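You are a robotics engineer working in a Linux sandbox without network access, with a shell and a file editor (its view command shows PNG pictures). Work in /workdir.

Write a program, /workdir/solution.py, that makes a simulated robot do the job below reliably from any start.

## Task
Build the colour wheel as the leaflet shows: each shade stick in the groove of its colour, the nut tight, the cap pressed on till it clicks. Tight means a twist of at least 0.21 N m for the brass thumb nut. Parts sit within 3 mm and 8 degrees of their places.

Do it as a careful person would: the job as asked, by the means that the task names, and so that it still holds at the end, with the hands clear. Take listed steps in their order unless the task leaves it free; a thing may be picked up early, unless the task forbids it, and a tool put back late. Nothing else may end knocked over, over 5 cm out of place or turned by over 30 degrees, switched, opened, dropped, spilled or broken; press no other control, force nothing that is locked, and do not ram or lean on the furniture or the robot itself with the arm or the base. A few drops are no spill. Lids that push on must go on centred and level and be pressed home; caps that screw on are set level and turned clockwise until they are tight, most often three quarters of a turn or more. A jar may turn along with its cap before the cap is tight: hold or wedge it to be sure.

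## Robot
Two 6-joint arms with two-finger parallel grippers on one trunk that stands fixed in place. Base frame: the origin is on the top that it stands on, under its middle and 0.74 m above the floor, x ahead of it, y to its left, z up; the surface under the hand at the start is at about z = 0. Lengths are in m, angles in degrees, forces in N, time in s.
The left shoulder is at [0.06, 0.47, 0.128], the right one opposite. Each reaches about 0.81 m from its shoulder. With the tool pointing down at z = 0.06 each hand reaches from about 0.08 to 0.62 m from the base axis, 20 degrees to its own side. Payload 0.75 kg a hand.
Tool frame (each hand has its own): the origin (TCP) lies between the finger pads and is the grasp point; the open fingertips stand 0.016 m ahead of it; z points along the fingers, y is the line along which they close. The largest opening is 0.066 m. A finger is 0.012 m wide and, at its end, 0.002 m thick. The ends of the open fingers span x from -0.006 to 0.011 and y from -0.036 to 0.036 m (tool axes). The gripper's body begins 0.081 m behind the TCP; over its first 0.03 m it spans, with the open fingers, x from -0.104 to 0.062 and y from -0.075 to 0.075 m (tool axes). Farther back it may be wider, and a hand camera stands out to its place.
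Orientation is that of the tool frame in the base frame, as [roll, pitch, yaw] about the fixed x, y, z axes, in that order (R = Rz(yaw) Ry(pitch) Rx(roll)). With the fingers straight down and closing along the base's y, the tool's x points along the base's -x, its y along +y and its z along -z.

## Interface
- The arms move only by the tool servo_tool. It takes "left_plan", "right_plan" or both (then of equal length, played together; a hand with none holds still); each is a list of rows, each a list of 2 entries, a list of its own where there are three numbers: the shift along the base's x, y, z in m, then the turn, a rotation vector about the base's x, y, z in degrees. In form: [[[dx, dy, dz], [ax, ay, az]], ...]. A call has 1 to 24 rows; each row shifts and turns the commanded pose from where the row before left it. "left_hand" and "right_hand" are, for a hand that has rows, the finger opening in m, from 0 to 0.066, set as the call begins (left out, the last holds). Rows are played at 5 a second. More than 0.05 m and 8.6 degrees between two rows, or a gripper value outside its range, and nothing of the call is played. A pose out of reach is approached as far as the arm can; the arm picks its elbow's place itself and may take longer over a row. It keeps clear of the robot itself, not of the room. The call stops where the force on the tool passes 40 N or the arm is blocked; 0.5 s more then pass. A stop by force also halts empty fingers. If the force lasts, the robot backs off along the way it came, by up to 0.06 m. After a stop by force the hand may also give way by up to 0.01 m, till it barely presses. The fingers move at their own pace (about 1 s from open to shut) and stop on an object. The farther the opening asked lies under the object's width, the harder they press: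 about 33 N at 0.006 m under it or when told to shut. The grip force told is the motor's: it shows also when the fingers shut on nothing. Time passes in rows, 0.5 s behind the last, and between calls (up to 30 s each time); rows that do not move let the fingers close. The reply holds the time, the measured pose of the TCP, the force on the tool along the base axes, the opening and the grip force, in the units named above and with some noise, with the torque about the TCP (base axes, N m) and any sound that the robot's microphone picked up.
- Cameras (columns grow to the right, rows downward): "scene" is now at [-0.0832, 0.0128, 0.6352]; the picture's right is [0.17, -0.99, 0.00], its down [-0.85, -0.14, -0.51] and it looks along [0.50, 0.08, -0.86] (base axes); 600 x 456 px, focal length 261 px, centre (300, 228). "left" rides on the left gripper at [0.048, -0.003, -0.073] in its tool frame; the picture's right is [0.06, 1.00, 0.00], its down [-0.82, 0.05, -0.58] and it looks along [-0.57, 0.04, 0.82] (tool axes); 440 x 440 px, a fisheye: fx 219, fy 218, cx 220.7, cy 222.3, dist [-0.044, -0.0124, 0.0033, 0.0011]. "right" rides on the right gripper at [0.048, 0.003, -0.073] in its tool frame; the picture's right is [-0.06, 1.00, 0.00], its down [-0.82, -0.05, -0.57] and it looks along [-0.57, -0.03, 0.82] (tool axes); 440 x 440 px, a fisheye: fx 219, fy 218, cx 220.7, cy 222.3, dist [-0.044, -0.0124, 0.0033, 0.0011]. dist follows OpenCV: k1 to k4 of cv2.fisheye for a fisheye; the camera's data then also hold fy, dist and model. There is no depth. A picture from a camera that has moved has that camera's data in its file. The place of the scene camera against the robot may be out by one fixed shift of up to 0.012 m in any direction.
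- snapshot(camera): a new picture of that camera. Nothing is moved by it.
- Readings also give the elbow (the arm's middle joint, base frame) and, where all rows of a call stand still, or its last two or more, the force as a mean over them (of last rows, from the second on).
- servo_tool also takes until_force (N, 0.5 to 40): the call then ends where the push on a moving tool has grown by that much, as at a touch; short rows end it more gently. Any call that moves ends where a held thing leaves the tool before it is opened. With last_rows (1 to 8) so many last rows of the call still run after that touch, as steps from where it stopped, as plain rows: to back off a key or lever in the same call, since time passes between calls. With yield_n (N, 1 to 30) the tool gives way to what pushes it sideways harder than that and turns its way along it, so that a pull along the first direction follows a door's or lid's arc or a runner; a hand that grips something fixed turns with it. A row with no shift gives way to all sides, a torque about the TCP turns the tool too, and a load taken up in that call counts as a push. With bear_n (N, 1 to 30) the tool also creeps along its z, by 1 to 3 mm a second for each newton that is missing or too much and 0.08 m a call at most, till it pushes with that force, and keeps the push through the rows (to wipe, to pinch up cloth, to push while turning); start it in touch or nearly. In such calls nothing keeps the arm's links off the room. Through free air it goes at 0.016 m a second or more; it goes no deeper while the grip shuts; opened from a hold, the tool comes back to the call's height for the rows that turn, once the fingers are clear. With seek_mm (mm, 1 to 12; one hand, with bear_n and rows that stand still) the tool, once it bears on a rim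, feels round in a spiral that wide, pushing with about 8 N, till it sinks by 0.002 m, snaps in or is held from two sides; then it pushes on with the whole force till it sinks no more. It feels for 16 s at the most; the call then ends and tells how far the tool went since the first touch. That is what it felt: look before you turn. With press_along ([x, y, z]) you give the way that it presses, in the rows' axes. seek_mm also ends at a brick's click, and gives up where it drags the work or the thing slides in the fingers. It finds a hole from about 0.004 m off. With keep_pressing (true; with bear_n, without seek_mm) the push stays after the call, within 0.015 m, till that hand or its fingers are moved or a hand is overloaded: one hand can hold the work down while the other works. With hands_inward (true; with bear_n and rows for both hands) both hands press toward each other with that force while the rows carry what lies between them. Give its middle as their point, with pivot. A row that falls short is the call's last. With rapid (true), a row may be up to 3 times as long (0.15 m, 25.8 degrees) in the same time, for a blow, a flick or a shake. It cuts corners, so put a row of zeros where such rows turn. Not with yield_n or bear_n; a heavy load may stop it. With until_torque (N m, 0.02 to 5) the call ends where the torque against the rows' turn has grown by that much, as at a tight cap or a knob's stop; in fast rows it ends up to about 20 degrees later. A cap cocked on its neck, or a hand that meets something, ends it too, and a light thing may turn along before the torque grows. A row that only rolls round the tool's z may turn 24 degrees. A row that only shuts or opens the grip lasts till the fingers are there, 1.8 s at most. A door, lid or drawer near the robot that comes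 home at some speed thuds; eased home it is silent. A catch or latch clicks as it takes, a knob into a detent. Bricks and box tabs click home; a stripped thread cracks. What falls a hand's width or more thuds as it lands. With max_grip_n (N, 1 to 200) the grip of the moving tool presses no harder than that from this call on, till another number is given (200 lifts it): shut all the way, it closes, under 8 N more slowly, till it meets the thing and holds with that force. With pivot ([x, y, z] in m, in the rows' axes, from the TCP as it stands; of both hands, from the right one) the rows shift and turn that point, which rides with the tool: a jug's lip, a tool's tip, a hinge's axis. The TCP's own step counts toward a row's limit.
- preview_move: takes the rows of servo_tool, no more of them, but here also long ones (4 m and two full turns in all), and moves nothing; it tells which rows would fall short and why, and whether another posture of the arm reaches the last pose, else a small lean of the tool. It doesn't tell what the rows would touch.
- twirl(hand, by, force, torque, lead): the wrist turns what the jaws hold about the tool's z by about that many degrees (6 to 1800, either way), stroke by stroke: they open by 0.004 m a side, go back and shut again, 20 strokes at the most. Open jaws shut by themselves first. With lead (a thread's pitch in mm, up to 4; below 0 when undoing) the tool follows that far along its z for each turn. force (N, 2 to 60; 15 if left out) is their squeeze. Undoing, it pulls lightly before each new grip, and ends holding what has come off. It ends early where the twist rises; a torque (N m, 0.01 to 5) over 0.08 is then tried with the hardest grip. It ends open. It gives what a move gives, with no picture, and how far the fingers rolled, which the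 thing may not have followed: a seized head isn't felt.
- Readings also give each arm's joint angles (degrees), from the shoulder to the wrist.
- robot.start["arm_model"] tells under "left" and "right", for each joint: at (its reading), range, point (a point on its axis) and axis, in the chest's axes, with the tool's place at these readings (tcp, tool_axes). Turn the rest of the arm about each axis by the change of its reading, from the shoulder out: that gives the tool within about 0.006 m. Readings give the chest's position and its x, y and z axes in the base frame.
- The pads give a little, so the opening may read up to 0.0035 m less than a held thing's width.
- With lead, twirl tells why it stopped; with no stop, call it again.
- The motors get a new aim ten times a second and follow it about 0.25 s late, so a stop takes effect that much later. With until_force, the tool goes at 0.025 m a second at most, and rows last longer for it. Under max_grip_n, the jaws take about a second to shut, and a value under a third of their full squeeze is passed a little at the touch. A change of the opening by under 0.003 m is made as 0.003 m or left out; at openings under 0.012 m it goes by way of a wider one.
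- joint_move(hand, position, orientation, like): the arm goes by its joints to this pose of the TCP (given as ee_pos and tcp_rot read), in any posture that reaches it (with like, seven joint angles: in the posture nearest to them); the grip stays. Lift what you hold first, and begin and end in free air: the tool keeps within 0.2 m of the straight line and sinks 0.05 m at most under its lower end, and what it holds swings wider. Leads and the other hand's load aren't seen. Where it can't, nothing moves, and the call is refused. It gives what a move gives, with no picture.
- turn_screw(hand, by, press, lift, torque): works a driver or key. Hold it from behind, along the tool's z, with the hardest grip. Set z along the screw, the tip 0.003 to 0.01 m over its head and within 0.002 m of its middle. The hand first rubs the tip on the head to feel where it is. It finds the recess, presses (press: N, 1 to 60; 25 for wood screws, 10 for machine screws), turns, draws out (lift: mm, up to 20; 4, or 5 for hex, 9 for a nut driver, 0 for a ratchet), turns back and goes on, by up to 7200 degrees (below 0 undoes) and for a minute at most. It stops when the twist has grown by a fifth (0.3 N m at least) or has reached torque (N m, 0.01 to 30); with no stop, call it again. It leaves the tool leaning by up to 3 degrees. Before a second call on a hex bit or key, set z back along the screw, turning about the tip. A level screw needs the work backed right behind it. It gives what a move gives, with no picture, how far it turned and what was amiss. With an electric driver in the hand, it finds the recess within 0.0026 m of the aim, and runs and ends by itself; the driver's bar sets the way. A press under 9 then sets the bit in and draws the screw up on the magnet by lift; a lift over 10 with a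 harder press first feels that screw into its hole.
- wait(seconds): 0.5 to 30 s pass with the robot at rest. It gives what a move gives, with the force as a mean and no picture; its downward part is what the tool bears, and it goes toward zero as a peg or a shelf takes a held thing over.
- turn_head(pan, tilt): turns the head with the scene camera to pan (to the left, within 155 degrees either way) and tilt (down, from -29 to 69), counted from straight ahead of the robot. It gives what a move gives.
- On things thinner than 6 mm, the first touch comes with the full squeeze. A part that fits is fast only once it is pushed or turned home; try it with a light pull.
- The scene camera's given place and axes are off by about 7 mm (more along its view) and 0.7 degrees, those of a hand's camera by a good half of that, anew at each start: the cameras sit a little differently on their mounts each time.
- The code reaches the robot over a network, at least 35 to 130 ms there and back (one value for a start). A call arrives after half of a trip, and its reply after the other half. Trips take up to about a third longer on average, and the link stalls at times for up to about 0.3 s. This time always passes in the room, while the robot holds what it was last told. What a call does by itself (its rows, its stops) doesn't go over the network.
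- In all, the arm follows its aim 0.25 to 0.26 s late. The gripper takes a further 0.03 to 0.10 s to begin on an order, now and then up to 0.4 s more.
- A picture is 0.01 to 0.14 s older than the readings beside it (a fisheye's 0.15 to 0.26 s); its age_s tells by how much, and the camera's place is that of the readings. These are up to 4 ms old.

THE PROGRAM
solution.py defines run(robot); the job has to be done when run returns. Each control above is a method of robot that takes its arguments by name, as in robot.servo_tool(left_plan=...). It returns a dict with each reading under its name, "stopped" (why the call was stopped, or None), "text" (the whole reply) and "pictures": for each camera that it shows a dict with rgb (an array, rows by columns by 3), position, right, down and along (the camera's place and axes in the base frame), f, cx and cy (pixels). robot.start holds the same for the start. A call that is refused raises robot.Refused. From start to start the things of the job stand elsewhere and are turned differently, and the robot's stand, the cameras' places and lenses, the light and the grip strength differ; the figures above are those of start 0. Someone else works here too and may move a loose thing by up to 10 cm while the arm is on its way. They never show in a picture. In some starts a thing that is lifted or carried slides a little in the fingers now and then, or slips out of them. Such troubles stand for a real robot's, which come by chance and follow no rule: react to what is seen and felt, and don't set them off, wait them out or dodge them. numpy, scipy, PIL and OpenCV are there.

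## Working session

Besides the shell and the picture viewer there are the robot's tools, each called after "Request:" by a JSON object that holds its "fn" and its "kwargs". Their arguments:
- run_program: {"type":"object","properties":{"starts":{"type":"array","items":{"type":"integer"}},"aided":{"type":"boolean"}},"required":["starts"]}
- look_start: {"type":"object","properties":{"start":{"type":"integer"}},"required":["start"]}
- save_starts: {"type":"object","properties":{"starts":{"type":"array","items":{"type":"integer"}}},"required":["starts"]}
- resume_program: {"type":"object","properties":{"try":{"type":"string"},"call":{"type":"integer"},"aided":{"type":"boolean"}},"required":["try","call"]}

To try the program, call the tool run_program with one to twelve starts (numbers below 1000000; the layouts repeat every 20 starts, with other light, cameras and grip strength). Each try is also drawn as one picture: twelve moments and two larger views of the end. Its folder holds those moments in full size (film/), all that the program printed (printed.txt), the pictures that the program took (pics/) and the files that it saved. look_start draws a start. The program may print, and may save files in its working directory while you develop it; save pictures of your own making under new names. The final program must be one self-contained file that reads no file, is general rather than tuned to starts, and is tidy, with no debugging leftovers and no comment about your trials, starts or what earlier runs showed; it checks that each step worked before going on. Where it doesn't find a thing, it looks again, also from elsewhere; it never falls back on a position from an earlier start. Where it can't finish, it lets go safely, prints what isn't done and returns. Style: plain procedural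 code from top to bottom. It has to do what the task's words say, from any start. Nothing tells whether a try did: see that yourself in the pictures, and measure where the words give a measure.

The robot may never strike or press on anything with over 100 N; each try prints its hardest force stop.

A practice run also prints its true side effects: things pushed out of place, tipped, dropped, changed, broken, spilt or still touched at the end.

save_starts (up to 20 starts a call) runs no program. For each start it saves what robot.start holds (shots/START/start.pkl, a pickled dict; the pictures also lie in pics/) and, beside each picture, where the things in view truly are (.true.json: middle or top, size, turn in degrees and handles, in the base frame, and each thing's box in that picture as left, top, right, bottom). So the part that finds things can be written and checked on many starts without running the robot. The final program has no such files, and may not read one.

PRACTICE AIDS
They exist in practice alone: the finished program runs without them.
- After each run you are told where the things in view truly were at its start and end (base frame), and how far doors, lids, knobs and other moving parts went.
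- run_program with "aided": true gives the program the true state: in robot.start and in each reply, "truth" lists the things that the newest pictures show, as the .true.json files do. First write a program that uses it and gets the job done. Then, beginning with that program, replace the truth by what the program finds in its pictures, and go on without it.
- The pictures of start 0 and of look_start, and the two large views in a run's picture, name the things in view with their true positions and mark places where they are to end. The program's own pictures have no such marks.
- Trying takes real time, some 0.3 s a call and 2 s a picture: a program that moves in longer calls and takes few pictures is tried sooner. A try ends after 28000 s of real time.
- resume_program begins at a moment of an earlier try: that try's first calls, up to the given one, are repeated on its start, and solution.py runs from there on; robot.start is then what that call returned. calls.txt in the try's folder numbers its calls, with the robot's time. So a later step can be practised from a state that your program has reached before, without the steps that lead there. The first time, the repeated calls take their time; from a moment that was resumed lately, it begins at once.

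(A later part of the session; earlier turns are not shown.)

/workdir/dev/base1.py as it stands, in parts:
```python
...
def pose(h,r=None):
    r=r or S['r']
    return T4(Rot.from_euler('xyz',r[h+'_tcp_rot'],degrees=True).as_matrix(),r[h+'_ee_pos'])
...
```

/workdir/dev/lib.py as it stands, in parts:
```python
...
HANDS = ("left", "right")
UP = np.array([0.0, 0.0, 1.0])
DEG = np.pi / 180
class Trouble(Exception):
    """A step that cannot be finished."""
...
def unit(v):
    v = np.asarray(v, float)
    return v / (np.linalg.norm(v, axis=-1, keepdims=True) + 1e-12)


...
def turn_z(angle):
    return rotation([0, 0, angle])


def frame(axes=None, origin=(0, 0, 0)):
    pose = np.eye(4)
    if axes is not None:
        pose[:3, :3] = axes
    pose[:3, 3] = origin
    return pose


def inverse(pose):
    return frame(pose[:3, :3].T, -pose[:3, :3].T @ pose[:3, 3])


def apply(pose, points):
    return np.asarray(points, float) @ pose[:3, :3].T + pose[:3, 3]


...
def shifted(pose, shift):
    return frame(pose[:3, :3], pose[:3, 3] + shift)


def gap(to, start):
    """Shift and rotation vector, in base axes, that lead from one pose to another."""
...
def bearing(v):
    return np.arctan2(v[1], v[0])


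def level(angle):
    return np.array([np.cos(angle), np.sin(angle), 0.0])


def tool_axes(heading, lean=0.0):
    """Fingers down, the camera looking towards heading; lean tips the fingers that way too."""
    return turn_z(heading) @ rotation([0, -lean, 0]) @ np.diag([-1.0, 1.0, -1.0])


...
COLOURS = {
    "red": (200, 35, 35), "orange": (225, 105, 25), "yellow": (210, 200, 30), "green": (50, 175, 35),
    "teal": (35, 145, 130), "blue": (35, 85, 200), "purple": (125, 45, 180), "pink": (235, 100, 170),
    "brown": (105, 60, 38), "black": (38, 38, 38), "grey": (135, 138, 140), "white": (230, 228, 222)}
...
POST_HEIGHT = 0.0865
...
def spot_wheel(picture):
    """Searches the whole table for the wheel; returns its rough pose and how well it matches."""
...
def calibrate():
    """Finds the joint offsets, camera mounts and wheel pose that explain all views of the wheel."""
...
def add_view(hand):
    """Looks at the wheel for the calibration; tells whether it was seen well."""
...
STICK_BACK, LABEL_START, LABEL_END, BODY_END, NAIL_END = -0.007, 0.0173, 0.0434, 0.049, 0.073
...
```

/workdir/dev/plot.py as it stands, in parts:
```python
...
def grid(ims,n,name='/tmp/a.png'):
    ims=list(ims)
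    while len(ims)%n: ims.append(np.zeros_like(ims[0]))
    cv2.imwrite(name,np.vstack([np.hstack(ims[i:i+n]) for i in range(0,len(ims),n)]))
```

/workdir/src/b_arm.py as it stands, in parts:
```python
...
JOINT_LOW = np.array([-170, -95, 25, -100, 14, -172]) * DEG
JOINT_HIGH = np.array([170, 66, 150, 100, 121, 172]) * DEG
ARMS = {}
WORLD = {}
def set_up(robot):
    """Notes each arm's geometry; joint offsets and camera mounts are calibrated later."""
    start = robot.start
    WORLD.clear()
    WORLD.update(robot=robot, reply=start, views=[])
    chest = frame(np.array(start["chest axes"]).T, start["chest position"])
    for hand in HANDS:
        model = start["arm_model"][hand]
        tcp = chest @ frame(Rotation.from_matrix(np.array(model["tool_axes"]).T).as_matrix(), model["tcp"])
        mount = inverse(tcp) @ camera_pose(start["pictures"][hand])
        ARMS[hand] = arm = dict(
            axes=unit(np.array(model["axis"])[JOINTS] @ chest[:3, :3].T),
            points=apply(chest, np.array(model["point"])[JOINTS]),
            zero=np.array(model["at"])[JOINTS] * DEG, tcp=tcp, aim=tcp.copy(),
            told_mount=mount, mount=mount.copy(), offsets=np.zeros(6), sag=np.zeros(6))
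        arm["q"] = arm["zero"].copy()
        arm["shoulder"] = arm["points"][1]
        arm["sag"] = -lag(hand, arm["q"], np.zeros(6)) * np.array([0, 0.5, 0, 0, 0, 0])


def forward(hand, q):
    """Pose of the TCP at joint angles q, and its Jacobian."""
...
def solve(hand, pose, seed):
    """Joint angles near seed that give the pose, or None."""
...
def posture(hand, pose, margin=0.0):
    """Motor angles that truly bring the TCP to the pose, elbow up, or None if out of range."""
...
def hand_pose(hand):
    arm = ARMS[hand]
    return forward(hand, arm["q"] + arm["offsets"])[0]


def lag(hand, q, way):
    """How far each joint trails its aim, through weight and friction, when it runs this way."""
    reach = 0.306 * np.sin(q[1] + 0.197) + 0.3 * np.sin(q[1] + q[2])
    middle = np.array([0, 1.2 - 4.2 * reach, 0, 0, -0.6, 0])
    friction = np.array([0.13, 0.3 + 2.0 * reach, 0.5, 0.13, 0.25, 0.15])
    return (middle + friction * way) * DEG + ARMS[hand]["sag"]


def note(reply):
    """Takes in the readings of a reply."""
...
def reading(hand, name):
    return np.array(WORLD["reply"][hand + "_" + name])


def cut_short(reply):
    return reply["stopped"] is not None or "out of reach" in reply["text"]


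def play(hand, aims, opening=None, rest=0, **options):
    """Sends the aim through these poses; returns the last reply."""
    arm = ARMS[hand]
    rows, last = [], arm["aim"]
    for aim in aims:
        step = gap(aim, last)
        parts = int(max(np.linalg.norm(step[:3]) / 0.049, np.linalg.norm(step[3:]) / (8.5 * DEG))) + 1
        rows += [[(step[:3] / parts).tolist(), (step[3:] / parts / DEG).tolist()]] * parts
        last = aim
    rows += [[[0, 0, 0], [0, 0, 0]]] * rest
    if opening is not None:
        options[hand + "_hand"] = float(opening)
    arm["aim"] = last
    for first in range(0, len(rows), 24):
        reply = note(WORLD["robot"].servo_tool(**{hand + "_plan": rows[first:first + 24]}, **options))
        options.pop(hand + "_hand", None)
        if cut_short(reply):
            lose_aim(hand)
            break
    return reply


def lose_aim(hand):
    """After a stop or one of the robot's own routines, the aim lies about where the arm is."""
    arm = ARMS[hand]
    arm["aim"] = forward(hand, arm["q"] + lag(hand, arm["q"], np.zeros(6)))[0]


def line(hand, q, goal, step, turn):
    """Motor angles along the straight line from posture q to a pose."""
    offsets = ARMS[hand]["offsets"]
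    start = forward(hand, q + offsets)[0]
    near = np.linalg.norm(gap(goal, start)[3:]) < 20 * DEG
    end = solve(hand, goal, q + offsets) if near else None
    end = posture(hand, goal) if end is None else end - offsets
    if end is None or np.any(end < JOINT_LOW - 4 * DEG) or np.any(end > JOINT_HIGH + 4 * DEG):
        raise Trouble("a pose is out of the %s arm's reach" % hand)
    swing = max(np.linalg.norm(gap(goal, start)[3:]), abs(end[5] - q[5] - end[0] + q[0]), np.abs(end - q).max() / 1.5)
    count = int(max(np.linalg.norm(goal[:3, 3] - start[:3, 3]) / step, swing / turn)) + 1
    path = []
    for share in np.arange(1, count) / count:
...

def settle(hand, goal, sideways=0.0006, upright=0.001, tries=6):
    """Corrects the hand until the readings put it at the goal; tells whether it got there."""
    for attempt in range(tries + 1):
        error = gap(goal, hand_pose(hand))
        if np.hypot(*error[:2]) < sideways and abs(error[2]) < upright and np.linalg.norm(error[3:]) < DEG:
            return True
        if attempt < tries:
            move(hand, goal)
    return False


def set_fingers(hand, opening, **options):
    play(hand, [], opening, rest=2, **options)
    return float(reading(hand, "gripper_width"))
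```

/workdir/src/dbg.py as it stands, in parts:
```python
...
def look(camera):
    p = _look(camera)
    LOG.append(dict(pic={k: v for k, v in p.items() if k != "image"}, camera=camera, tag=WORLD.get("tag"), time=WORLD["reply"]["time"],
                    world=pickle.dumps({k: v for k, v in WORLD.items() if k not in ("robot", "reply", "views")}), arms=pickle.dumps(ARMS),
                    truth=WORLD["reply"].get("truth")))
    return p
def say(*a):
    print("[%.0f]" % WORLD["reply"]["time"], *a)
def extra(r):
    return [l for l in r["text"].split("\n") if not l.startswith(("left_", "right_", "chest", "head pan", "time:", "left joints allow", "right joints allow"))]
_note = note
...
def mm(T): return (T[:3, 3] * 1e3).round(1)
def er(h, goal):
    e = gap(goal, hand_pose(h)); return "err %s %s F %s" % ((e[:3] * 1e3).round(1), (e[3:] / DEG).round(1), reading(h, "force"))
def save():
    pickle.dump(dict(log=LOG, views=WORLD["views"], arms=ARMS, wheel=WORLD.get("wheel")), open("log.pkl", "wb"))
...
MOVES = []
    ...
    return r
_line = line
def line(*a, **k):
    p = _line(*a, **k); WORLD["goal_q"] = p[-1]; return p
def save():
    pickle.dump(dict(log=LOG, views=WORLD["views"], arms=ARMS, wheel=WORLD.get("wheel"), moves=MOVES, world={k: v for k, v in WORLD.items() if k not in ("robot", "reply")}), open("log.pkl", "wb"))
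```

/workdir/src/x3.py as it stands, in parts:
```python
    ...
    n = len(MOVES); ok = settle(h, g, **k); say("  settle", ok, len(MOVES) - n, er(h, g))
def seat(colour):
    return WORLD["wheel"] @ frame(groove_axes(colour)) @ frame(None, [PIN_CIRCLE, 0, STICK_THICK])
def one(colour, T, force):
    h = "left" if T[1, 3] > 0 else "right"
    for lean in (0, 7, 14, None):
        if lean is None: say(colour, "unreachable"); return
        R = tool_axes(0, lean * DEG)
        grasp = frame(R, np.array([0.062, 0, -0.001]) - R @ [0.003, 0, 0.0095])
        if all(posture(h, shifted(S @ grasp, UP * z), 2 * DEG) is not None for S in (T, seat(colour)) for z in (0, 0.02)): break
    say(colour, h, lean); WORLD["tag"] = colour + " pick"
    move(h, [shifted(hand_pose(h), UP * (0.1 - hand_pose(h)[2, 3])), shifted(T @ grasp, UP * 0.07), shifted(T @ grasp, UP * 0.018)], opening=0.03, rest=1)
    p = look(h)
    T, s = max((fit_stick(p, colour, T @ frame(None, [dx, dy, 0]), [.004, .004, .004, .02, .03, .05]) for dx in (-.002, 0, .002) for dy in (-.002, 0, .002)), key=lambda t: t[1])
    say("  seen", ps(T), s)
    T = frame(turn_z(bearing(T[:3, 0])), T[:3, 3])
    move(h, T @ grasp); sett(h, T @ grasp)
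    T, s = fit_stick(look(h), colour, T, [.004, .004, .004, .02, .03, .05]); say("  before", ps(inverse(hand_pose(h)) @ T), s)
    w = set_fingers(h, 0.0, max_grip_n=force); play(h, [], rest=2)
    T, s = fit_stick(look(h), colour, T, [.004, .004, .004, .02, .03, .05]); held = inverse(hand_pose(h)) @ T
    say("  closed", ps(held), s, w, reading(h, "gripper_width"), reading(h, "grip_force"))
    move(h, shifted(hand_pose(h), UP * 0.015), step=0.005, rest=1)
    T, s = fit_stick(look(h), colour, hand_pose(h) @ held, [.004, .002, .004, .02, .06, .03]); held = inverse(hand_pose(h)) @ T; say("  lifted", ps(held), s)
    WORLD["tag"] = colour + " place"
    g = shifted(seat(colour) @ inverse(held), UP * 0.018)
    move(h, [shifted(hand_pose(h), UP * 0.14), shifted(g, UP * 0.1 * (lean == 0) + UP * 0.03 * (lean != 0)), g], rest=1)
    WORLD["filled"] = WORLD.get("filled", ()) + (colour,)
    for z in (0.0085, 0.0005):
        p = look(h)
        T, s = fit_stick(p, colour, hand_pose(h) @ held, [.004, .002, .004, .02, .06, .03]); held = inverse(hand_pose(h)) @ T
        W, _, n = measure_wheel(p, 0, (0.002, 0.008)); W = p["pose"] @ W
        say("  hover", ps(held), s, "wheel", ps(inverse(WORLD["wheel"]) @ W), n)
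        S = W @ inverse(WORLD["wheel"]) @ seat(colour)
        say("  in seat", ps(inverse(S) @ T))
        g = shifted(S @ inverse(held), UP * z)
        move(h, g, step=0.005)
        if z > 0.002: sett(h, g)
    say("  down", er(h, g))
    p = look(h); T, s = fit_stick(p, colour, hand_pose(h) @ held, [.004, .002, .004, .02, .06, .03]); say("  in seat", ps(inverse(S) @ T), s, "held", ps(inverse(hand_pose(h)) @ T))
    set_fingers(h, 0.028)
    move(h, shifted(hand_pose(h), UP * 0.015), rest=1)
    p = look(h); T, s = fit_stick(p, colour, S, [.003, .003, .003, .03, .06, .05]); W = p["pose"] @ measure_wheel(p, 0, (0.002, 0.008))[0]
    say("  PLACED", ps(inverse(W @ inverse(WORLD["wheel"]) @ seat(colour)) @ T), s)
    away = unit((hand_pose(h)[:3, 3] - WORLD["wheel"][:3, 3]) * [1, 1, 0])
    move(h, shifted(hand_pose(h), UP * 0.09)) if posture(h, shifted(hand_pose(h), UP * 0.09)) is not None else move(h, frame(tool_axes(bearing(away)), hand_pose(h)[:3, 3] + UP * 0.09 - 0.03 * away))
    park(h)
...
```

View /tmp/a.png

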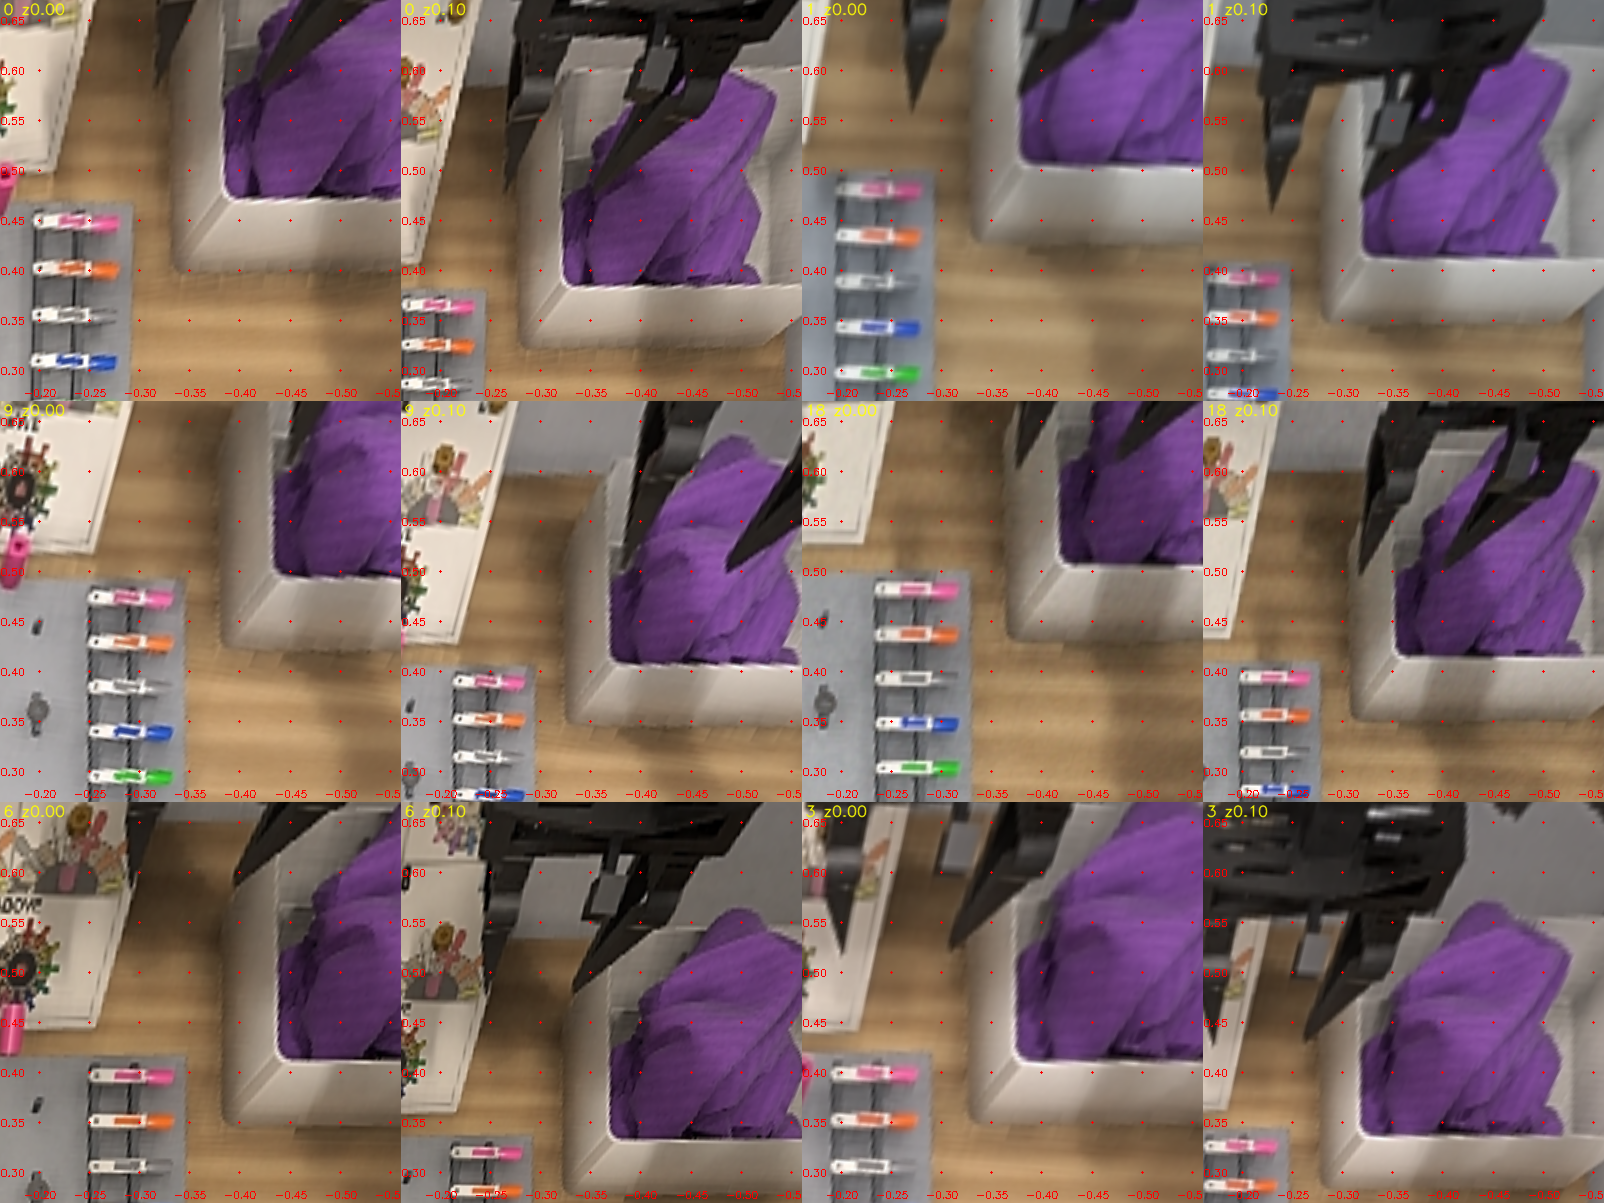

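```bash
cd /workdir; python - <<'EOF'
s=open('src/b_arm.py').read()
a=s.index('def cut_short'); 
s=s[:a]+'''def play(hand, aims, opening=None, rest=0, **options):
    """Sends the aim through these poses; returns the last reply. A stop that was not asked for is trouble."""
    arm = ARMS[hand]
    rows, last = [], arm["aim"]
    for aim in aims:
        step = gap(aim, last)
        parts = int(max(np.linalg.norm(step[:3]) / 0.049, np.linalg.norm(step[3:]) / (8.5 * DEG))) + 1
        rows += [[(step[:3] / parts).tolist(), (step[3:] / parts / DEG).tolist()]] * parts
        last = aim
    rows += [[[0, 0, 0], [0, 0, 0]]] * rest
    if opening is not None:
        options[hand + "_hand"] = float(opening)
    arm["aim"] = last
    for first in range(0, len(rows), 24):
        reply = note(WORLD["robot"].servo_tool(**{hand + "_plan": rows[first:first + 24]}, **options))
        options.pop(hand + "_hand", None)
        if reply["stopped"] or "out of reach" in reply["text"]:
            arm["aim"] = forward(hand, arm["q"])[0]
            if not {"until_force", "until_torque", "bear_n"} & set(options):
                raise Trouble(reply["stopped"] or "the %s arm fell short" % hand)
            break
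    return reply


def line(hand, q, goal, step=0.03, turn=8 * DEG, bow=0.0):
    """Motor angles along the way from posture q to a pose; bow bends the way to its left."""
    offsets = ARMS[hand]["offsets"]
    start = forward(hand, q + offsets)[0]
    way = gap(goal, start)
    end = solve(hand, goal, q + offsets) if np.linalg.norm(way[3:]) < 20 * DEG and np.linalg.norm(way[:3]) < 0.05 else None
    end = posture(hand, goal) if end is None else end - offsets
    if end is None or np.any(end < JOINT_LOW - [0, 0, 8 * DEG, 0, 0, 0] - 2 * DEG) or np.any(end > JOINT_HIGH + 2 * DEG):
        raise Trouble("a pose is out of the %s arm's reach" % hand)
    swing = max(np.linalg.norm(way[3:]), abs(end[5] - q[5] - end[0] + q[0]), np.abs(end - q).max() / 1.5)
    count = int(max((np.linalg.norm(way[:3]) + 2 * abs(bow)) / step, swing / turn)) + 1
    path = []
    for share in np.arange(1, count) / count:
        between = q + share * (end - q) + offsets
        place = start[:3, 3] + share * way[:3] + 4 * share * (1 - share) * bow * unit(np.cross(UP, way[:3]))
        exact = solve(hand, frame(forward(hand, between)[0][:3, :3], place), between)
        path.append((between if exact is None or exact[2] < 20 * DEG else exact) - offsets)
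    return path + [end]


def follow(hand, path, **options):
    """Runs through these motor angles, leading each joint by its friction, and learns from the miss."""
    arm = ARMS[hand]
    before, still = arm["q"], np.zeros(6)
    aim_q = solve(hand, arm["aim"], before)
    friction = lag(hand, before, np.ones(6)) - lag(hand, before, still)
    way = still if aim_q is None else np.clip((aim_q - before - lag(hand, before, still)) / friction, -1, 1)
    aims, anchor = [], before
    for q in path:
        moved = np.abs(q - anchor) > 0.03 * DEG
        way, anchor = np.where(moved, np.sign(q - anchor), way), np.where(moved, q, anchor)
        aims.append(forward(hand, q + lag(hand, q, way))[0])
    learn = options.pop("learn", True)
    reply = play(hand, aims, **options)
    if learn and not reply["stopped"]:
        miss = path[-1] - arm["q"]
        slid = (np.abs(arm["q"] - before) > 0.15 * DEG) | (miss * way > 0)
        arm["sag"] = arm["sag"] + np.where(slid, 0.7, 0.3) * miss
    return reply


def move(hand, goal, step=0.03, **options):
    """Moves the TCP along a straight line to a true pose."""
    return follow(hand, line(hand, ARMS[hand]["q"], goal, step), **options)


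'''+s[s.index('def settle'):]
open('src/b_arm.py','w').write(s)
EOF
cat > src/f_way.py <<'EOF'


# ---------------------------------------------------------------- keeping clear

# Radius and height of the cylinders that make up each round part, from its foot up.
SHAPES = {
    "cover": ((0.044, 0.006), (0.014, 0.022)), "sleeve": ((0.011, 0.036),), "washer": ((0.011, 0.002),),
    "nut": ((0.015, 0.015),), "cap": ((0.0087, 0.0195),)}
PARK = {"left": frame(tool_axes(0), [0.24, 0.34, 0.23]), "right": frame(tool_axes(0), [0.24, -0.34, 0.23])}


def ring(radius, height, count):
    angles = np.arange(count) * 2 * np.pi / count
    return np.c_[radius * np.cos(angles), radius * np.sin(angles), np.full(count, height)]


def outline(name):
    """Points on a part's surface, in its own frame."""
    if name in COLOURS:
        return np.array([[x, y, 0.001] for x in np.linspace(STICK_BACK, NAIL_END, 11) for y in (-0.006, 0.006)])
    return np.vstack([ring(r, z, 6 + int(r * 600)) for radius, top in SHAPES[name] for z in np.arange(top, 0, -0.012)
                      for r in np.arange(radius, 0.005, -0.014)])


def obstacles(but=()):
    """Points on everything that a hand must not touch."""
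    wheel = [ring(r, 0.003, int(r * 560)) for r in np.arange(0.082, 0.02, -0.012)] + [ring(0.065, -0.025, 24)]
    wheel += [ring(0.003, z, 3) for z in np.arange(POST_HEIGHT, 0, -0.008)]
    trunk = [ring(0.045 if z < 0.1 else 0.032, z, 12) for z in np.arange(0.01, 0.35, 0.02)]
    parts = [apply(pose, outline(name)) for name, pose in WORLD["places"].items() if name not in but]
    return np.vstack([apply(WORLD["wheel"], np.vstack(wheel)), WORLD["backdrop"]] + trunk + parts)


def hand_boxes(opening):
    """Boxes round the gripper's body, its two cameras and its fingers, in the tool frame."""
    boxes = [[[-0.039, -0.076, -0.22], [0.032, 0.076, -0.078]], [[0.03, -0.011, -0.096], [0.062, 0.011, -0.074]],
             [[-0.12, -0.025, -0.145], [-0.06, 0.025, -0.095]]]
    for back, front, thick, top, tip in ((-0.006, 0.012, 0.006, 0.005, 0.016), (-0.013, 0.016, 0.015, -0.012, 0.005),
                                         (-0.022, 0.024, 0.025, -0.035, -0.012), (-0.028, 0.032, 0.03, -0.078, -0.035)):
        boxes += [[[back, opening / 2, top], [front, opening / 2 + thick, tip]], [[back, -opening / 2 - thick, top], [front, -opening / 2, tip]]]
    return np.array(boxes)


def clearance(pose, boxes, points):
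    """Least distance from the boxes of a hand at this pose to the points."""
    local = apply(inverse(pose), points[np.linalg.norm(points - pose[:3, 3], axis=1) < 0.27])[:, None]
    outside = np.maximum(np.maximum(boxes[:, 0] - local, local - boxes[:, 1]), 0)
    return np.sqrt((outside ** 2).sum(2).min(initial=1.0))


def raised(hand, pose, height):
    """The pose lifted to a height, and drawn towards the shoulder as far as the arm's reach demands."""
    lifted = shifted(pose, UP * max(0, height - pose[2, 3]))
    inward = unit((ARMS[hand]["shoulder"] - pose[:3, 3]) * [1, 1, 0])
    for pull in np.arange(0, 0.07, 0.005):
        if posture(hand, shifted(lifted, pull * inward)) is not None:
            return shifted(lifted, pull * inward)
    return pose


def travel(hand, goal, opening=None):
    """Takes the hand and its load to a pose by the lowest way that is clear; the other hand makes room first."""
    arm, other = ARMS[hand], HANDS[1 - HANDS.index(hand)]
    if goal is not PARK[hand] and np.linalg.norm(hand_pose(other)[:3, 3] - PARK[other][:3, 3]) > 0.03:
        travel(other, PARK[other])
    start, points = hand_pose(hand), obstacles()
    boxes = hand_boxes(max(opening or 0, reading(hand, "gripper_width")))
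    if arm.get("load"):
        load = apply(arm["held"], outline(arm["load"]))
        boxes = np.vstack([boxes, [[load.min(0) - 0.002, load.max(0) + 0.002]]])
    enough = min(0.016, 0.8 * clearance(start, boxes, points), 0.8 * clearance(goal, boxes, points))
    near = np.linalg.norm(goal[:3, 3] - start[:3, 3]) < 0.06
    best = (-1, None)
    for height in (0.0,) * int(near) + (0.06, 0.095, 0.14, 0.185, 0.23):
        for bow in (0, 0.06, -0.06, 0.12, -0.12) if height == 0.095 and arm.get("load") else (0,):
            path = line(hand, arm["q"], raised(hand, start, height)) if height > start[2, 3] else [arm["q"]]
            path += line(hand, path[-1], raised(hand, goal, height), bow=bow)
            path += line(hand, path[-1], goal) if height > goal[2, 3] else []
            steps = [0.5 * (a + b) for a, b in zip(path, path[1:])] + path
            room = min(clearance(forward(hand, q + arm["offsets"])[0], boxes, points) for q in steps)
            best = max(best, (room, path), key=lambda way: way[0])
            if room >= enough:
                return follow(hand, path, opening=opening, rest=1)
    if best[0] < 0.003:
        raise Trouble("the %s hand finds no clear way" % hand)
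    return follow(hand, best[1], opening=opening, rest=1)
EOF
python - <<'EOF'
s=open('/workdir/src/b_arm.py').read()
s=s.replace('WORLD.update(robot=robot, reply=start, views=[])','WORLD.update(robot=robot, reply=start, views=[], places={}, filled=[], backdrop=np.zeros((0, 3)))')
open('/workdir/src/b_arm.py','w').write(s)
s=open('/workdir/src/dbg.py').read()
s=s.replace('"left joints allow"','"stops so far", "left joints allow"')
s=s.replace('''_line = line
def line(*a, **k):
    p = _line(*a, **k); WORLD["goal_q"] = p[-1]; return p''','''_follow = follow
def follow(hand, path, **k):
    WORLD["goal_q"] = path[-1]; return _follow(hand, path, **k)''')
open('/workdir/src/dbg.py','w').write(s)
EOF
cat > src/xc.py <<'EOF'
def calib():
    for h in HANDS: move(h, PARK[h])
    WORLD["wheel"], sc = spot_wheel(look("scene")); say("wheel", mm(WORLD["wheel"]), bearing(WORLD["wheel"][:3, 0]) / DEG, sc)
    for hand in HANDS:
        for turn, back, z, lean in ((0, .11, .19, 0), (0, .03, .19, 25), (-50, .11, .17, 0), (-65, .1, .11, 0), (0, .1, .1, 0), (0, .12, .11, -15), (0, .08, .11, 25), (60, .1, .11, 0), (50, .07, .16, 15)):
            c = WORLD["wheel"][:3, 3]
            a = bearing(c - ARMS[hand]["shoulder"]) + turn * DEG
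            g = frame(tool_axes(a, lean * DEG), np.r_[c[:2], z] - back * level(a))
            if posture(hand, g) is None: say("skip"); continue
            travel(hand, g)
            ok = add_view(hand); t = time.time(); e = er(hand, g); fit = calibrate()
        say(hand, ok, e, "cost %.1f" % fit.cost, ARMS[hand]["offsets"] / DEG, mm(ARMS[hand]["mount"]), mm(WORLD["wheel"]), round(time.time() - t, 1))
def from_truth(robot):
    tr = robot.start["truth"]; tr = tr["things"] if isinstance(tr, dict) else tr
    for t in tr:
        w = t["name"].split()
        if w[-1] == "stick":
            WORLD["places"][w[0]] = frame(turn_z(t["yaw"] * DEG), np.r_[t["centre"][:2], 0.02]) @ frame(None, [-0.033, 0, 0])
        elif w[-1] in SHAPES:
            WORLD["places"][w[-1]] = frame(None, np.r_[t["centre"][:2], t["foot_top_z"][0]])
    x, y = np.mean([WORLD["places"][c][:2, 3] for c in COLOURS], 0)
    WORLD["backdrop"] = np.array([[x + 0.16 + 0.45 * z, y + t, z] for z in np.arange(0, 0.28, 0.02) for t in np.arange(-0.22, 0.221, 0.02)])
def sett(h, g, **k):
    n = len(MOVES); ok = settle(h, g, **k); say("  settle", ok, len(MOVES) - n, er(h, g))
EOF
python - <<'EOF'
s=open('/workdir/src/x3.py').read()
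s=s[s.index('def seat'):]
s=s.replace("for lean in (0, 7, 14, None)","for lean in (7, 14, None)")
s=s.replace('move(h, [shifted(hand_pose(h), UP * (0.1 - hand_pose(h)[2, 3])), shifted(T @ grasp, UP * 0.07), shifted(T @ grasp, UP * 0.018)], opening=0.03, rest=1)','travel(h, shifted(T @ grasp, UP * 0.022), opening=0.03)')
s=s.replace('move(h, [shifted(hand_pose(h), UP * 0.14), shifted(g, UP * 0.1 * (lean == 0) + UP * 0.03 * (lean != 0)), g], rest=1)','del WORLD["places"][colour]; ARMS[h].update(load=colour, held=held); travel(h, g)')
s=s.replace('WORLD["filled"] = WORLD.get("filled", ()) + (colour,)','WORLD["filled"].append(colour)')
s=s.replace('set_fingers(h, 0.028)','set_fingers(h, 0.028); ARMS[h]["load"] = None')
s=s.replace('move(h, shifted(hand_pose(h), UP * 0.015), rest=1)','move(h, shifted(hand_pose(h), UP * 0.02), rest=1)')
a=s.index('    away = ')
s=s[:a]+'''    WORLD["places"][colour] = T
def run(robot):
    set_up(robot)
    try:
        from_truth(robot); calib()
        for k, colour in enumerate(COLOURS):
            one(colour, WORLD["places"][colour], (8, 15, 200)[k % 3])
        for h in HANDS: travel(h, PARK[h])
    except Exception:
        traceback.print_exc()
    save()
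'''
open('/workdir/src/x3.py','w').write(s)
EOF
cat > build.sh <<'EOF'
#!/bin/sh
cd /workdir
cat src/[a-w]_*.py > dev/lib.py
cat dev/lib.py src/dbg.py "$@" > solution.py
python -c "import solution"
EOF
chmod +x build.sh; ./build.sh src/xc.py src/x3.py
```

```text
(no output)
```

Request:
{"fn": "run_program", "kwargs": {"starts": [0], "aided": true}}

```text
start 0: the program ran to its end; ended at 149 s after 120 calls; force stops 1, the hardest at 40 N; side effects: cw base is still touched; cw yellow is still touched; picture: runs/010_start0/film.png
truly, at the start (base frame, m): wheel stand middle [0.319, 0.002, 0.071], turned -91.0 degrees; red shade stick middle [0.347, 0.253, 0.019], turned 89.0 degrees; orange shade stick middle [0.379, -0.227, 0.019], turned -91.0 degrees; yellow shade stick middle [0.215, 0.256, 0.019], turned 89.0 degrees; green shade stick middle [0.247, -0.224, 0.019], turned -91.0 degrees; teal shade stick middle [0.435, 0.251, 0.019], turned 89.0 degrees; blue shade stick middle [0.291, -0.225, 0.019], turned -91.0 degrees; purple shade stick middle [0.259, 0.255, 0.019], turned 89.0 degrees; pink shade stick middle [0.423, -0.228, 0.019], turned -91.0 degrees; brown shade stick middle [0.203, -0.223, 0.019], turned -91.0 degrees; black shade stick middle [0.391, 0.252, 0.019], turned 89.0 degrees; grey shade stick middle [0.335, -0.226, 0.019], turned -91.0 degrees; white shade stick middle [0.303, 0.254, 0.019], turned 89.0 degrees; black wheel cover middle [0.393, 0.147, 0.019], turned -91.0 degrees; pink grip sleeve middle [0.446, -0.154, 0.026], turned 139.0 degrees; wide washer middle [0.316, -0.136, 0.017], turned -91.0 degrees
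truly, at the end (base frame, m): wheel stand middle [0.34, -0.072, 0.075], turned -155.0 degrees; red shade stick middle [0.369, -0.132, 0.052], turned -66.0 degrees; orange shade stick middle [0.335, -0.138, 0.049], turned -95.0 degrees; yellow shade stick middle [0.365, -0.05, 0.062], turned -60.0 degrees; green shade stick middle [0.247, -0.224, 0.019], turned -91.0 degrees; blue shade stick middle [0.291, -0.225, 0.019], turned -91.0 degrees; purple shade stick middle [0.259, 0.255, 0.019], turned 89.0 degrees; pink shade stick middle [0.423, -0.228, 0.019], turned -91.0 degrees; brown shade stick middle [0.203, -0.223, 0.019], turned -91.0 degrees; black shade stick middle [0.391, 0.252, 0.019], turned 89.0 degrees; grey shade stick middle [0.335, -0.226, 0.019], turned -91.0 degrees; white shade stick middle [0.303, 0.254, 0.019], turned 89.0 degrees; black wheel cover middle [0.392, 0.147, 0.019], turned -91.0 degrees; pink grip sleeve middle [0.446, -0.154, 0.026], turned 139.0 degrees; wide washer middle [0.315, -0.136, 0.017], turned -91.0 degrees; brass thumb nut middle [0.188, -0.044, 0.016], turned -47.0 degrees
04761904762 wheel [ 1.3  0.2 -1.2] [-0.3 -0.1 -0.1] 75
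[115]   in seat [ 0.3  2.3 12.9] [ 0.1  2.8 -1.5]
[117]   down err [ 0.  -1.2  1.7] [-0.  0. -0.] F [3.9 5.6 7.2]
[117]   in seat [0.1 1.2 2.4] [-0.1  4.6  0.1] 0.9761904761904762 held [60.7  0.8 -3.3] [ 179.4  -13.3 -179. ]
[119]   PLACED [-0.6 -0.3 -1. ] [-0.1  0.6  1.6] 0.9880952380952381
[119] yellow left 14
[127]   seen [213.9 223.5  20.9] [-0.1  1.2 87.9] 1.0
[132]   settle True 5 err [ 0.3 -0.1  0. ] [-0.1 -0.   0.1] F [-3.6  7.7  0.3]
[132]   before [63.3 -0.8 -6.8] [179.9 -14.5 179.9] 1.0
[135]   closed [62.1 -0.  -7.3] [ 179.7  -14.7 -179.8] 1.0 0.0118 0.0118 33.0
[137]   lifted [62.1 -0.  -7.3] [ 179.6  -14.7 -179.7] 0.9285714285714286
[142]   hover [62.   0.1 -7.6] [ 179.5  -15.2 -179.6] 0.9166666666666666 wheel [ 0.3  0.5 -0.5] [0. 0. 0.] 3
[142]   in seat [ 4.  15.5 13.5] [-1.4 -0.7 -0.3]
   ! 149.2 stopped in row 1 (left hand): the force on the tool passed its limit at 40 N (the readings are from after the stop); the commanded pose is now the measured one ['stopped in row 1 (left hand): the force on the tool passed its limit at 40 N (the readings are from after the stop); the commanded pose is now the measured one']
Traceback (most recent call last):
  File "solution.py", line 785, in run
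    one(colour, WORLD["places"][colour], (8, 15, 200)[k % 3])
    ~~~^^^^^^^^^^^^^^^^^^^^^^^^^^^^^^^^^^^^^^^^^^^^^^^^^^^^^^
  File "solution.py", line 772, in one
    if z > 0.002: sett(h, g)
                  ~~~~^^^^^^
  File "solution.py", line 736, in sett
    n = len(MOVES); ok = settle(h, g, **k); say("  settle", ok, len(MOVES) - n, er(h, g))
                         ~~~~~~^^^^^^^^^^^
  File "solution.py", line 260, in settle
    move(hand, goal)
    ~~~~^^^^^^^^^^^^
  File "solution.py", line 250, in move
    return follow(hand, line(hand, ARMS[hand]["q"], goal, step), **options)
  File "solution.py", line 710, in follow
    WORLD["goal_q"] = path[-1]; return _follow(hand, path, **k)
                                       ~~~~~~~^^^^^^^^^^^^^^^^^
  File "solution.py", line 240, in follow
    reply = play(hand, aims, **options)
  File "solution.py", line 705, in play
    r = _play(hand, aims, opening, rest, **o)
  File "solution.py", line 202, in play
    raise Trouble(reply["stopped"] or "the %s arm fell short" % hand)
<run_path>.Trouble: stopped in row 1 (left hand): the force on the tool passed its limit at 40 N (the readings are from after the stop); the commanded pose is now the measured one
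```

```bash
cd /workdir; head -48 runs/010_start0/printed.txt | cut -c1-200; python - <<'EOF'
from dev.ld import *
D=load('010');L=D['log']
ims=[bgr(e['pic']['rgb'],1,'%d %s %.0f'%(i,e['tag'],e['time'])) for i,e in enumerate(L) if e['tag']]
print(len(ims))
grid([ims[i] for i in (1,2,4,5,6,7,13,14,15,16,19,20)],4)
EOF
```

```text
[4] wheel [325.   5.  48.] -5.999999999999997 0.9127784
[29] left True err [0.3 1.7 1.2] [ 0.3  0.2 -0.3] F [  6.1 -16.3   2.3] cost 25.0 [-0.    0.36 -0.06 -4.   -0.53  4.31] [ 48.7   2.1 -81.1] [331.2  10.5  46.3] 0.2
[57] right True err [-0.  -1.2  0.3] [ 0.  -0.1  0.2] F [10.3 14.3  2.5] cost 41.1 [-0.96  0.15 -0.12  1.76  1.54  0.76] [ 42.6  -2.2 -75.1] [316.5   1.9  47.7] 0.3
[57] red left 7
[65]   seen [346.  218.9  20.6] [-0.1  0.9 88. ] 1.0
[67]   settle True 1 err [-0.2 -0.5  0.6] [-0.2  0.1 -0.1] F [-6.2  4.5  0.1]
[67]   before [64.3 -0.2 -0.5] [ 179.9   -7.6 -179.8] 1.0
[71]   closed [64.2  1.   0.7] [ 179.7   -7.3 -178.7] 0.9880952380952381 0.0124 0.0124 8.0
[73]   lifted [64.4  1.   1.5] [ 179.7   -6.6 -178.7] 0.9880952380952381
[77]   hover [64.5  0.9  1.8] [ 179.8   -6.3 -178.8] 0.9642857142857143 wheel [0.5 0.6 0.4] [ 0.1 -0.   0.2] 114
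[77]   in seat [ 2.4 -0.7 29. ] [-2.8 -0.4 -0.7]
[84]   settle False 6 err [-0.4 -1.2  3.3] [-0.3 -0.1 -0.1] F [-14.2  19.4  -2.1]
[84]   hover [64.2 -0.1  0. ] [ 179.9   -8.  -179.7] 0.9880952380952381 wheel [ 0.2 -0.  -1.9] [0.3 0.  0.2] 105
[84]   in seat [0.3 0.9 8.1] [0.2 1.8 0.9]
[85]   down err [-0.4 -1.1  0.4] [-0.1 -0.4 -0.1] F [ 16.8 -21.9   1.1]
[85]   in seat [0.8 1.  5.6] [-0.   4.7  0.1] 0.9404761904761905 held [63.  -0.  -5.3] [ 179.9  -12.4 -179.7]
[88]   PLACED [ 0.2 -0.  -1.5] [0.3 0.3 0.4] 0.9880952380952381
[88] orange right 7
[95]   seen [ 377.6 -194.3   19.5] [  0.2   0.  -92. ] 1.0
[102]   settle False 6 err [-2.1 -2.7 -2.1] [-0.4  0.4  0.1] F [-3.4 -2.5 -5.9]
[102]   before [62.9 -2.2  3.1] [179.6  -6.3 179.8] 1.0
[105]   closed [62.3 -2.5  4.6] [179.8  -6.  178. ] 1.0 0.0124 0.0123 16.2
[107]   lifted [62.4 -1.5  4.6] [179.8  -5.8 178.8] 0.9761904761904762
[110]   hover [62.4 -1.4  4.6] [179.7  -5.8 178.9] 1.0 wheel [ 0.8  0.2 -0.9] [-0.3 -0.4  0. ] 82
[110]   in seat [ 0.8 -1.3 15.3] [0.5 0.9 0.1]
[115]   settle True 5 err [-0.1 -0.6 -0.5] [-0.1 -0.1 -0.3] F [1.3 2.8 4. ]
[115]   hover [61.9  0.7  1.4] [ 179.5   -8.6 -179.1] 0.9761904761904762 wheel [ 1.3  0.2 -1.2] [-0.3 -0.1 -0.1] 75
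[115]   in seat [ 0.3  2.3 12.9] [ 0.1  2.8 -1.5]
[117]   down err [ 0.  -1.2  1.7] [-0.  0. -0.] F [3.9 5.6 7.2]
[117]   in seat [0.1 1.2 2.4] [-0.1  4.6  0.1] 0.9761904761904762 held [60.7  0.8 -3.3] [ 179.4  -13.3 -179. ]
[119]   PLACED [-0.6 -0.3 -1. ] [-0.1  0.6  1.6] 0.9880952380952381
[119] yellow left 14
[127]   seen [213.9 223.5  20.9] [-0.1  1.2 87.9] 1.0
[132]   settle True 5 err [ 0.3 -0.1  0. ] [-0.1 -0.   0.1] F [-3.6  7.7  0.3]
[132]   before [63.3 -0.8 -6.8] [179.9 -14.5 179.9] 1.0
[135]   closed [62.1 -0.  -7.3] [ 179.7  -14.7 -179.8] 1.0 0.0118 0.0118 33.0
[137]   lifted [62.1 -0.  -7.3] [ 179.6  -14.7 -179.7] 0.9285714285714286
[142]   hover [62.   0.1 -7.6] [ 179.5  -15.2 -179.6] 0.9166666666666666 wheel [ 0.3  0.5 -0.5] [0. 0. 0.] 3
[142]   in seat [ 4.  15.5 13.5] [-1.4 -0.7 -0.3]
   ! 149.2 stopped in row 1 (left hand): the force on the tool passed its limit at 40 N (the readings are from after the stop); the commanded pose is now the measured one ['stopped in row 1 (left hand
Traceback (most recent call last):
  File "solution.py", line 785, in run
    one(colour, WORLD["places"][colour], (8, 15, 200)[k % 3])
    ~~~^^^^^^^^^^^^^^^^^^^^^^^^^^^^^^^^^^^^^^^^^^^^^^^^^^^^^^
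  File "solution.py", line 772, in one
    if z > 0.002: sett(h, g)
                  ~~~~^^^^^^
  File "solution.py", line 736, in sett
21
```

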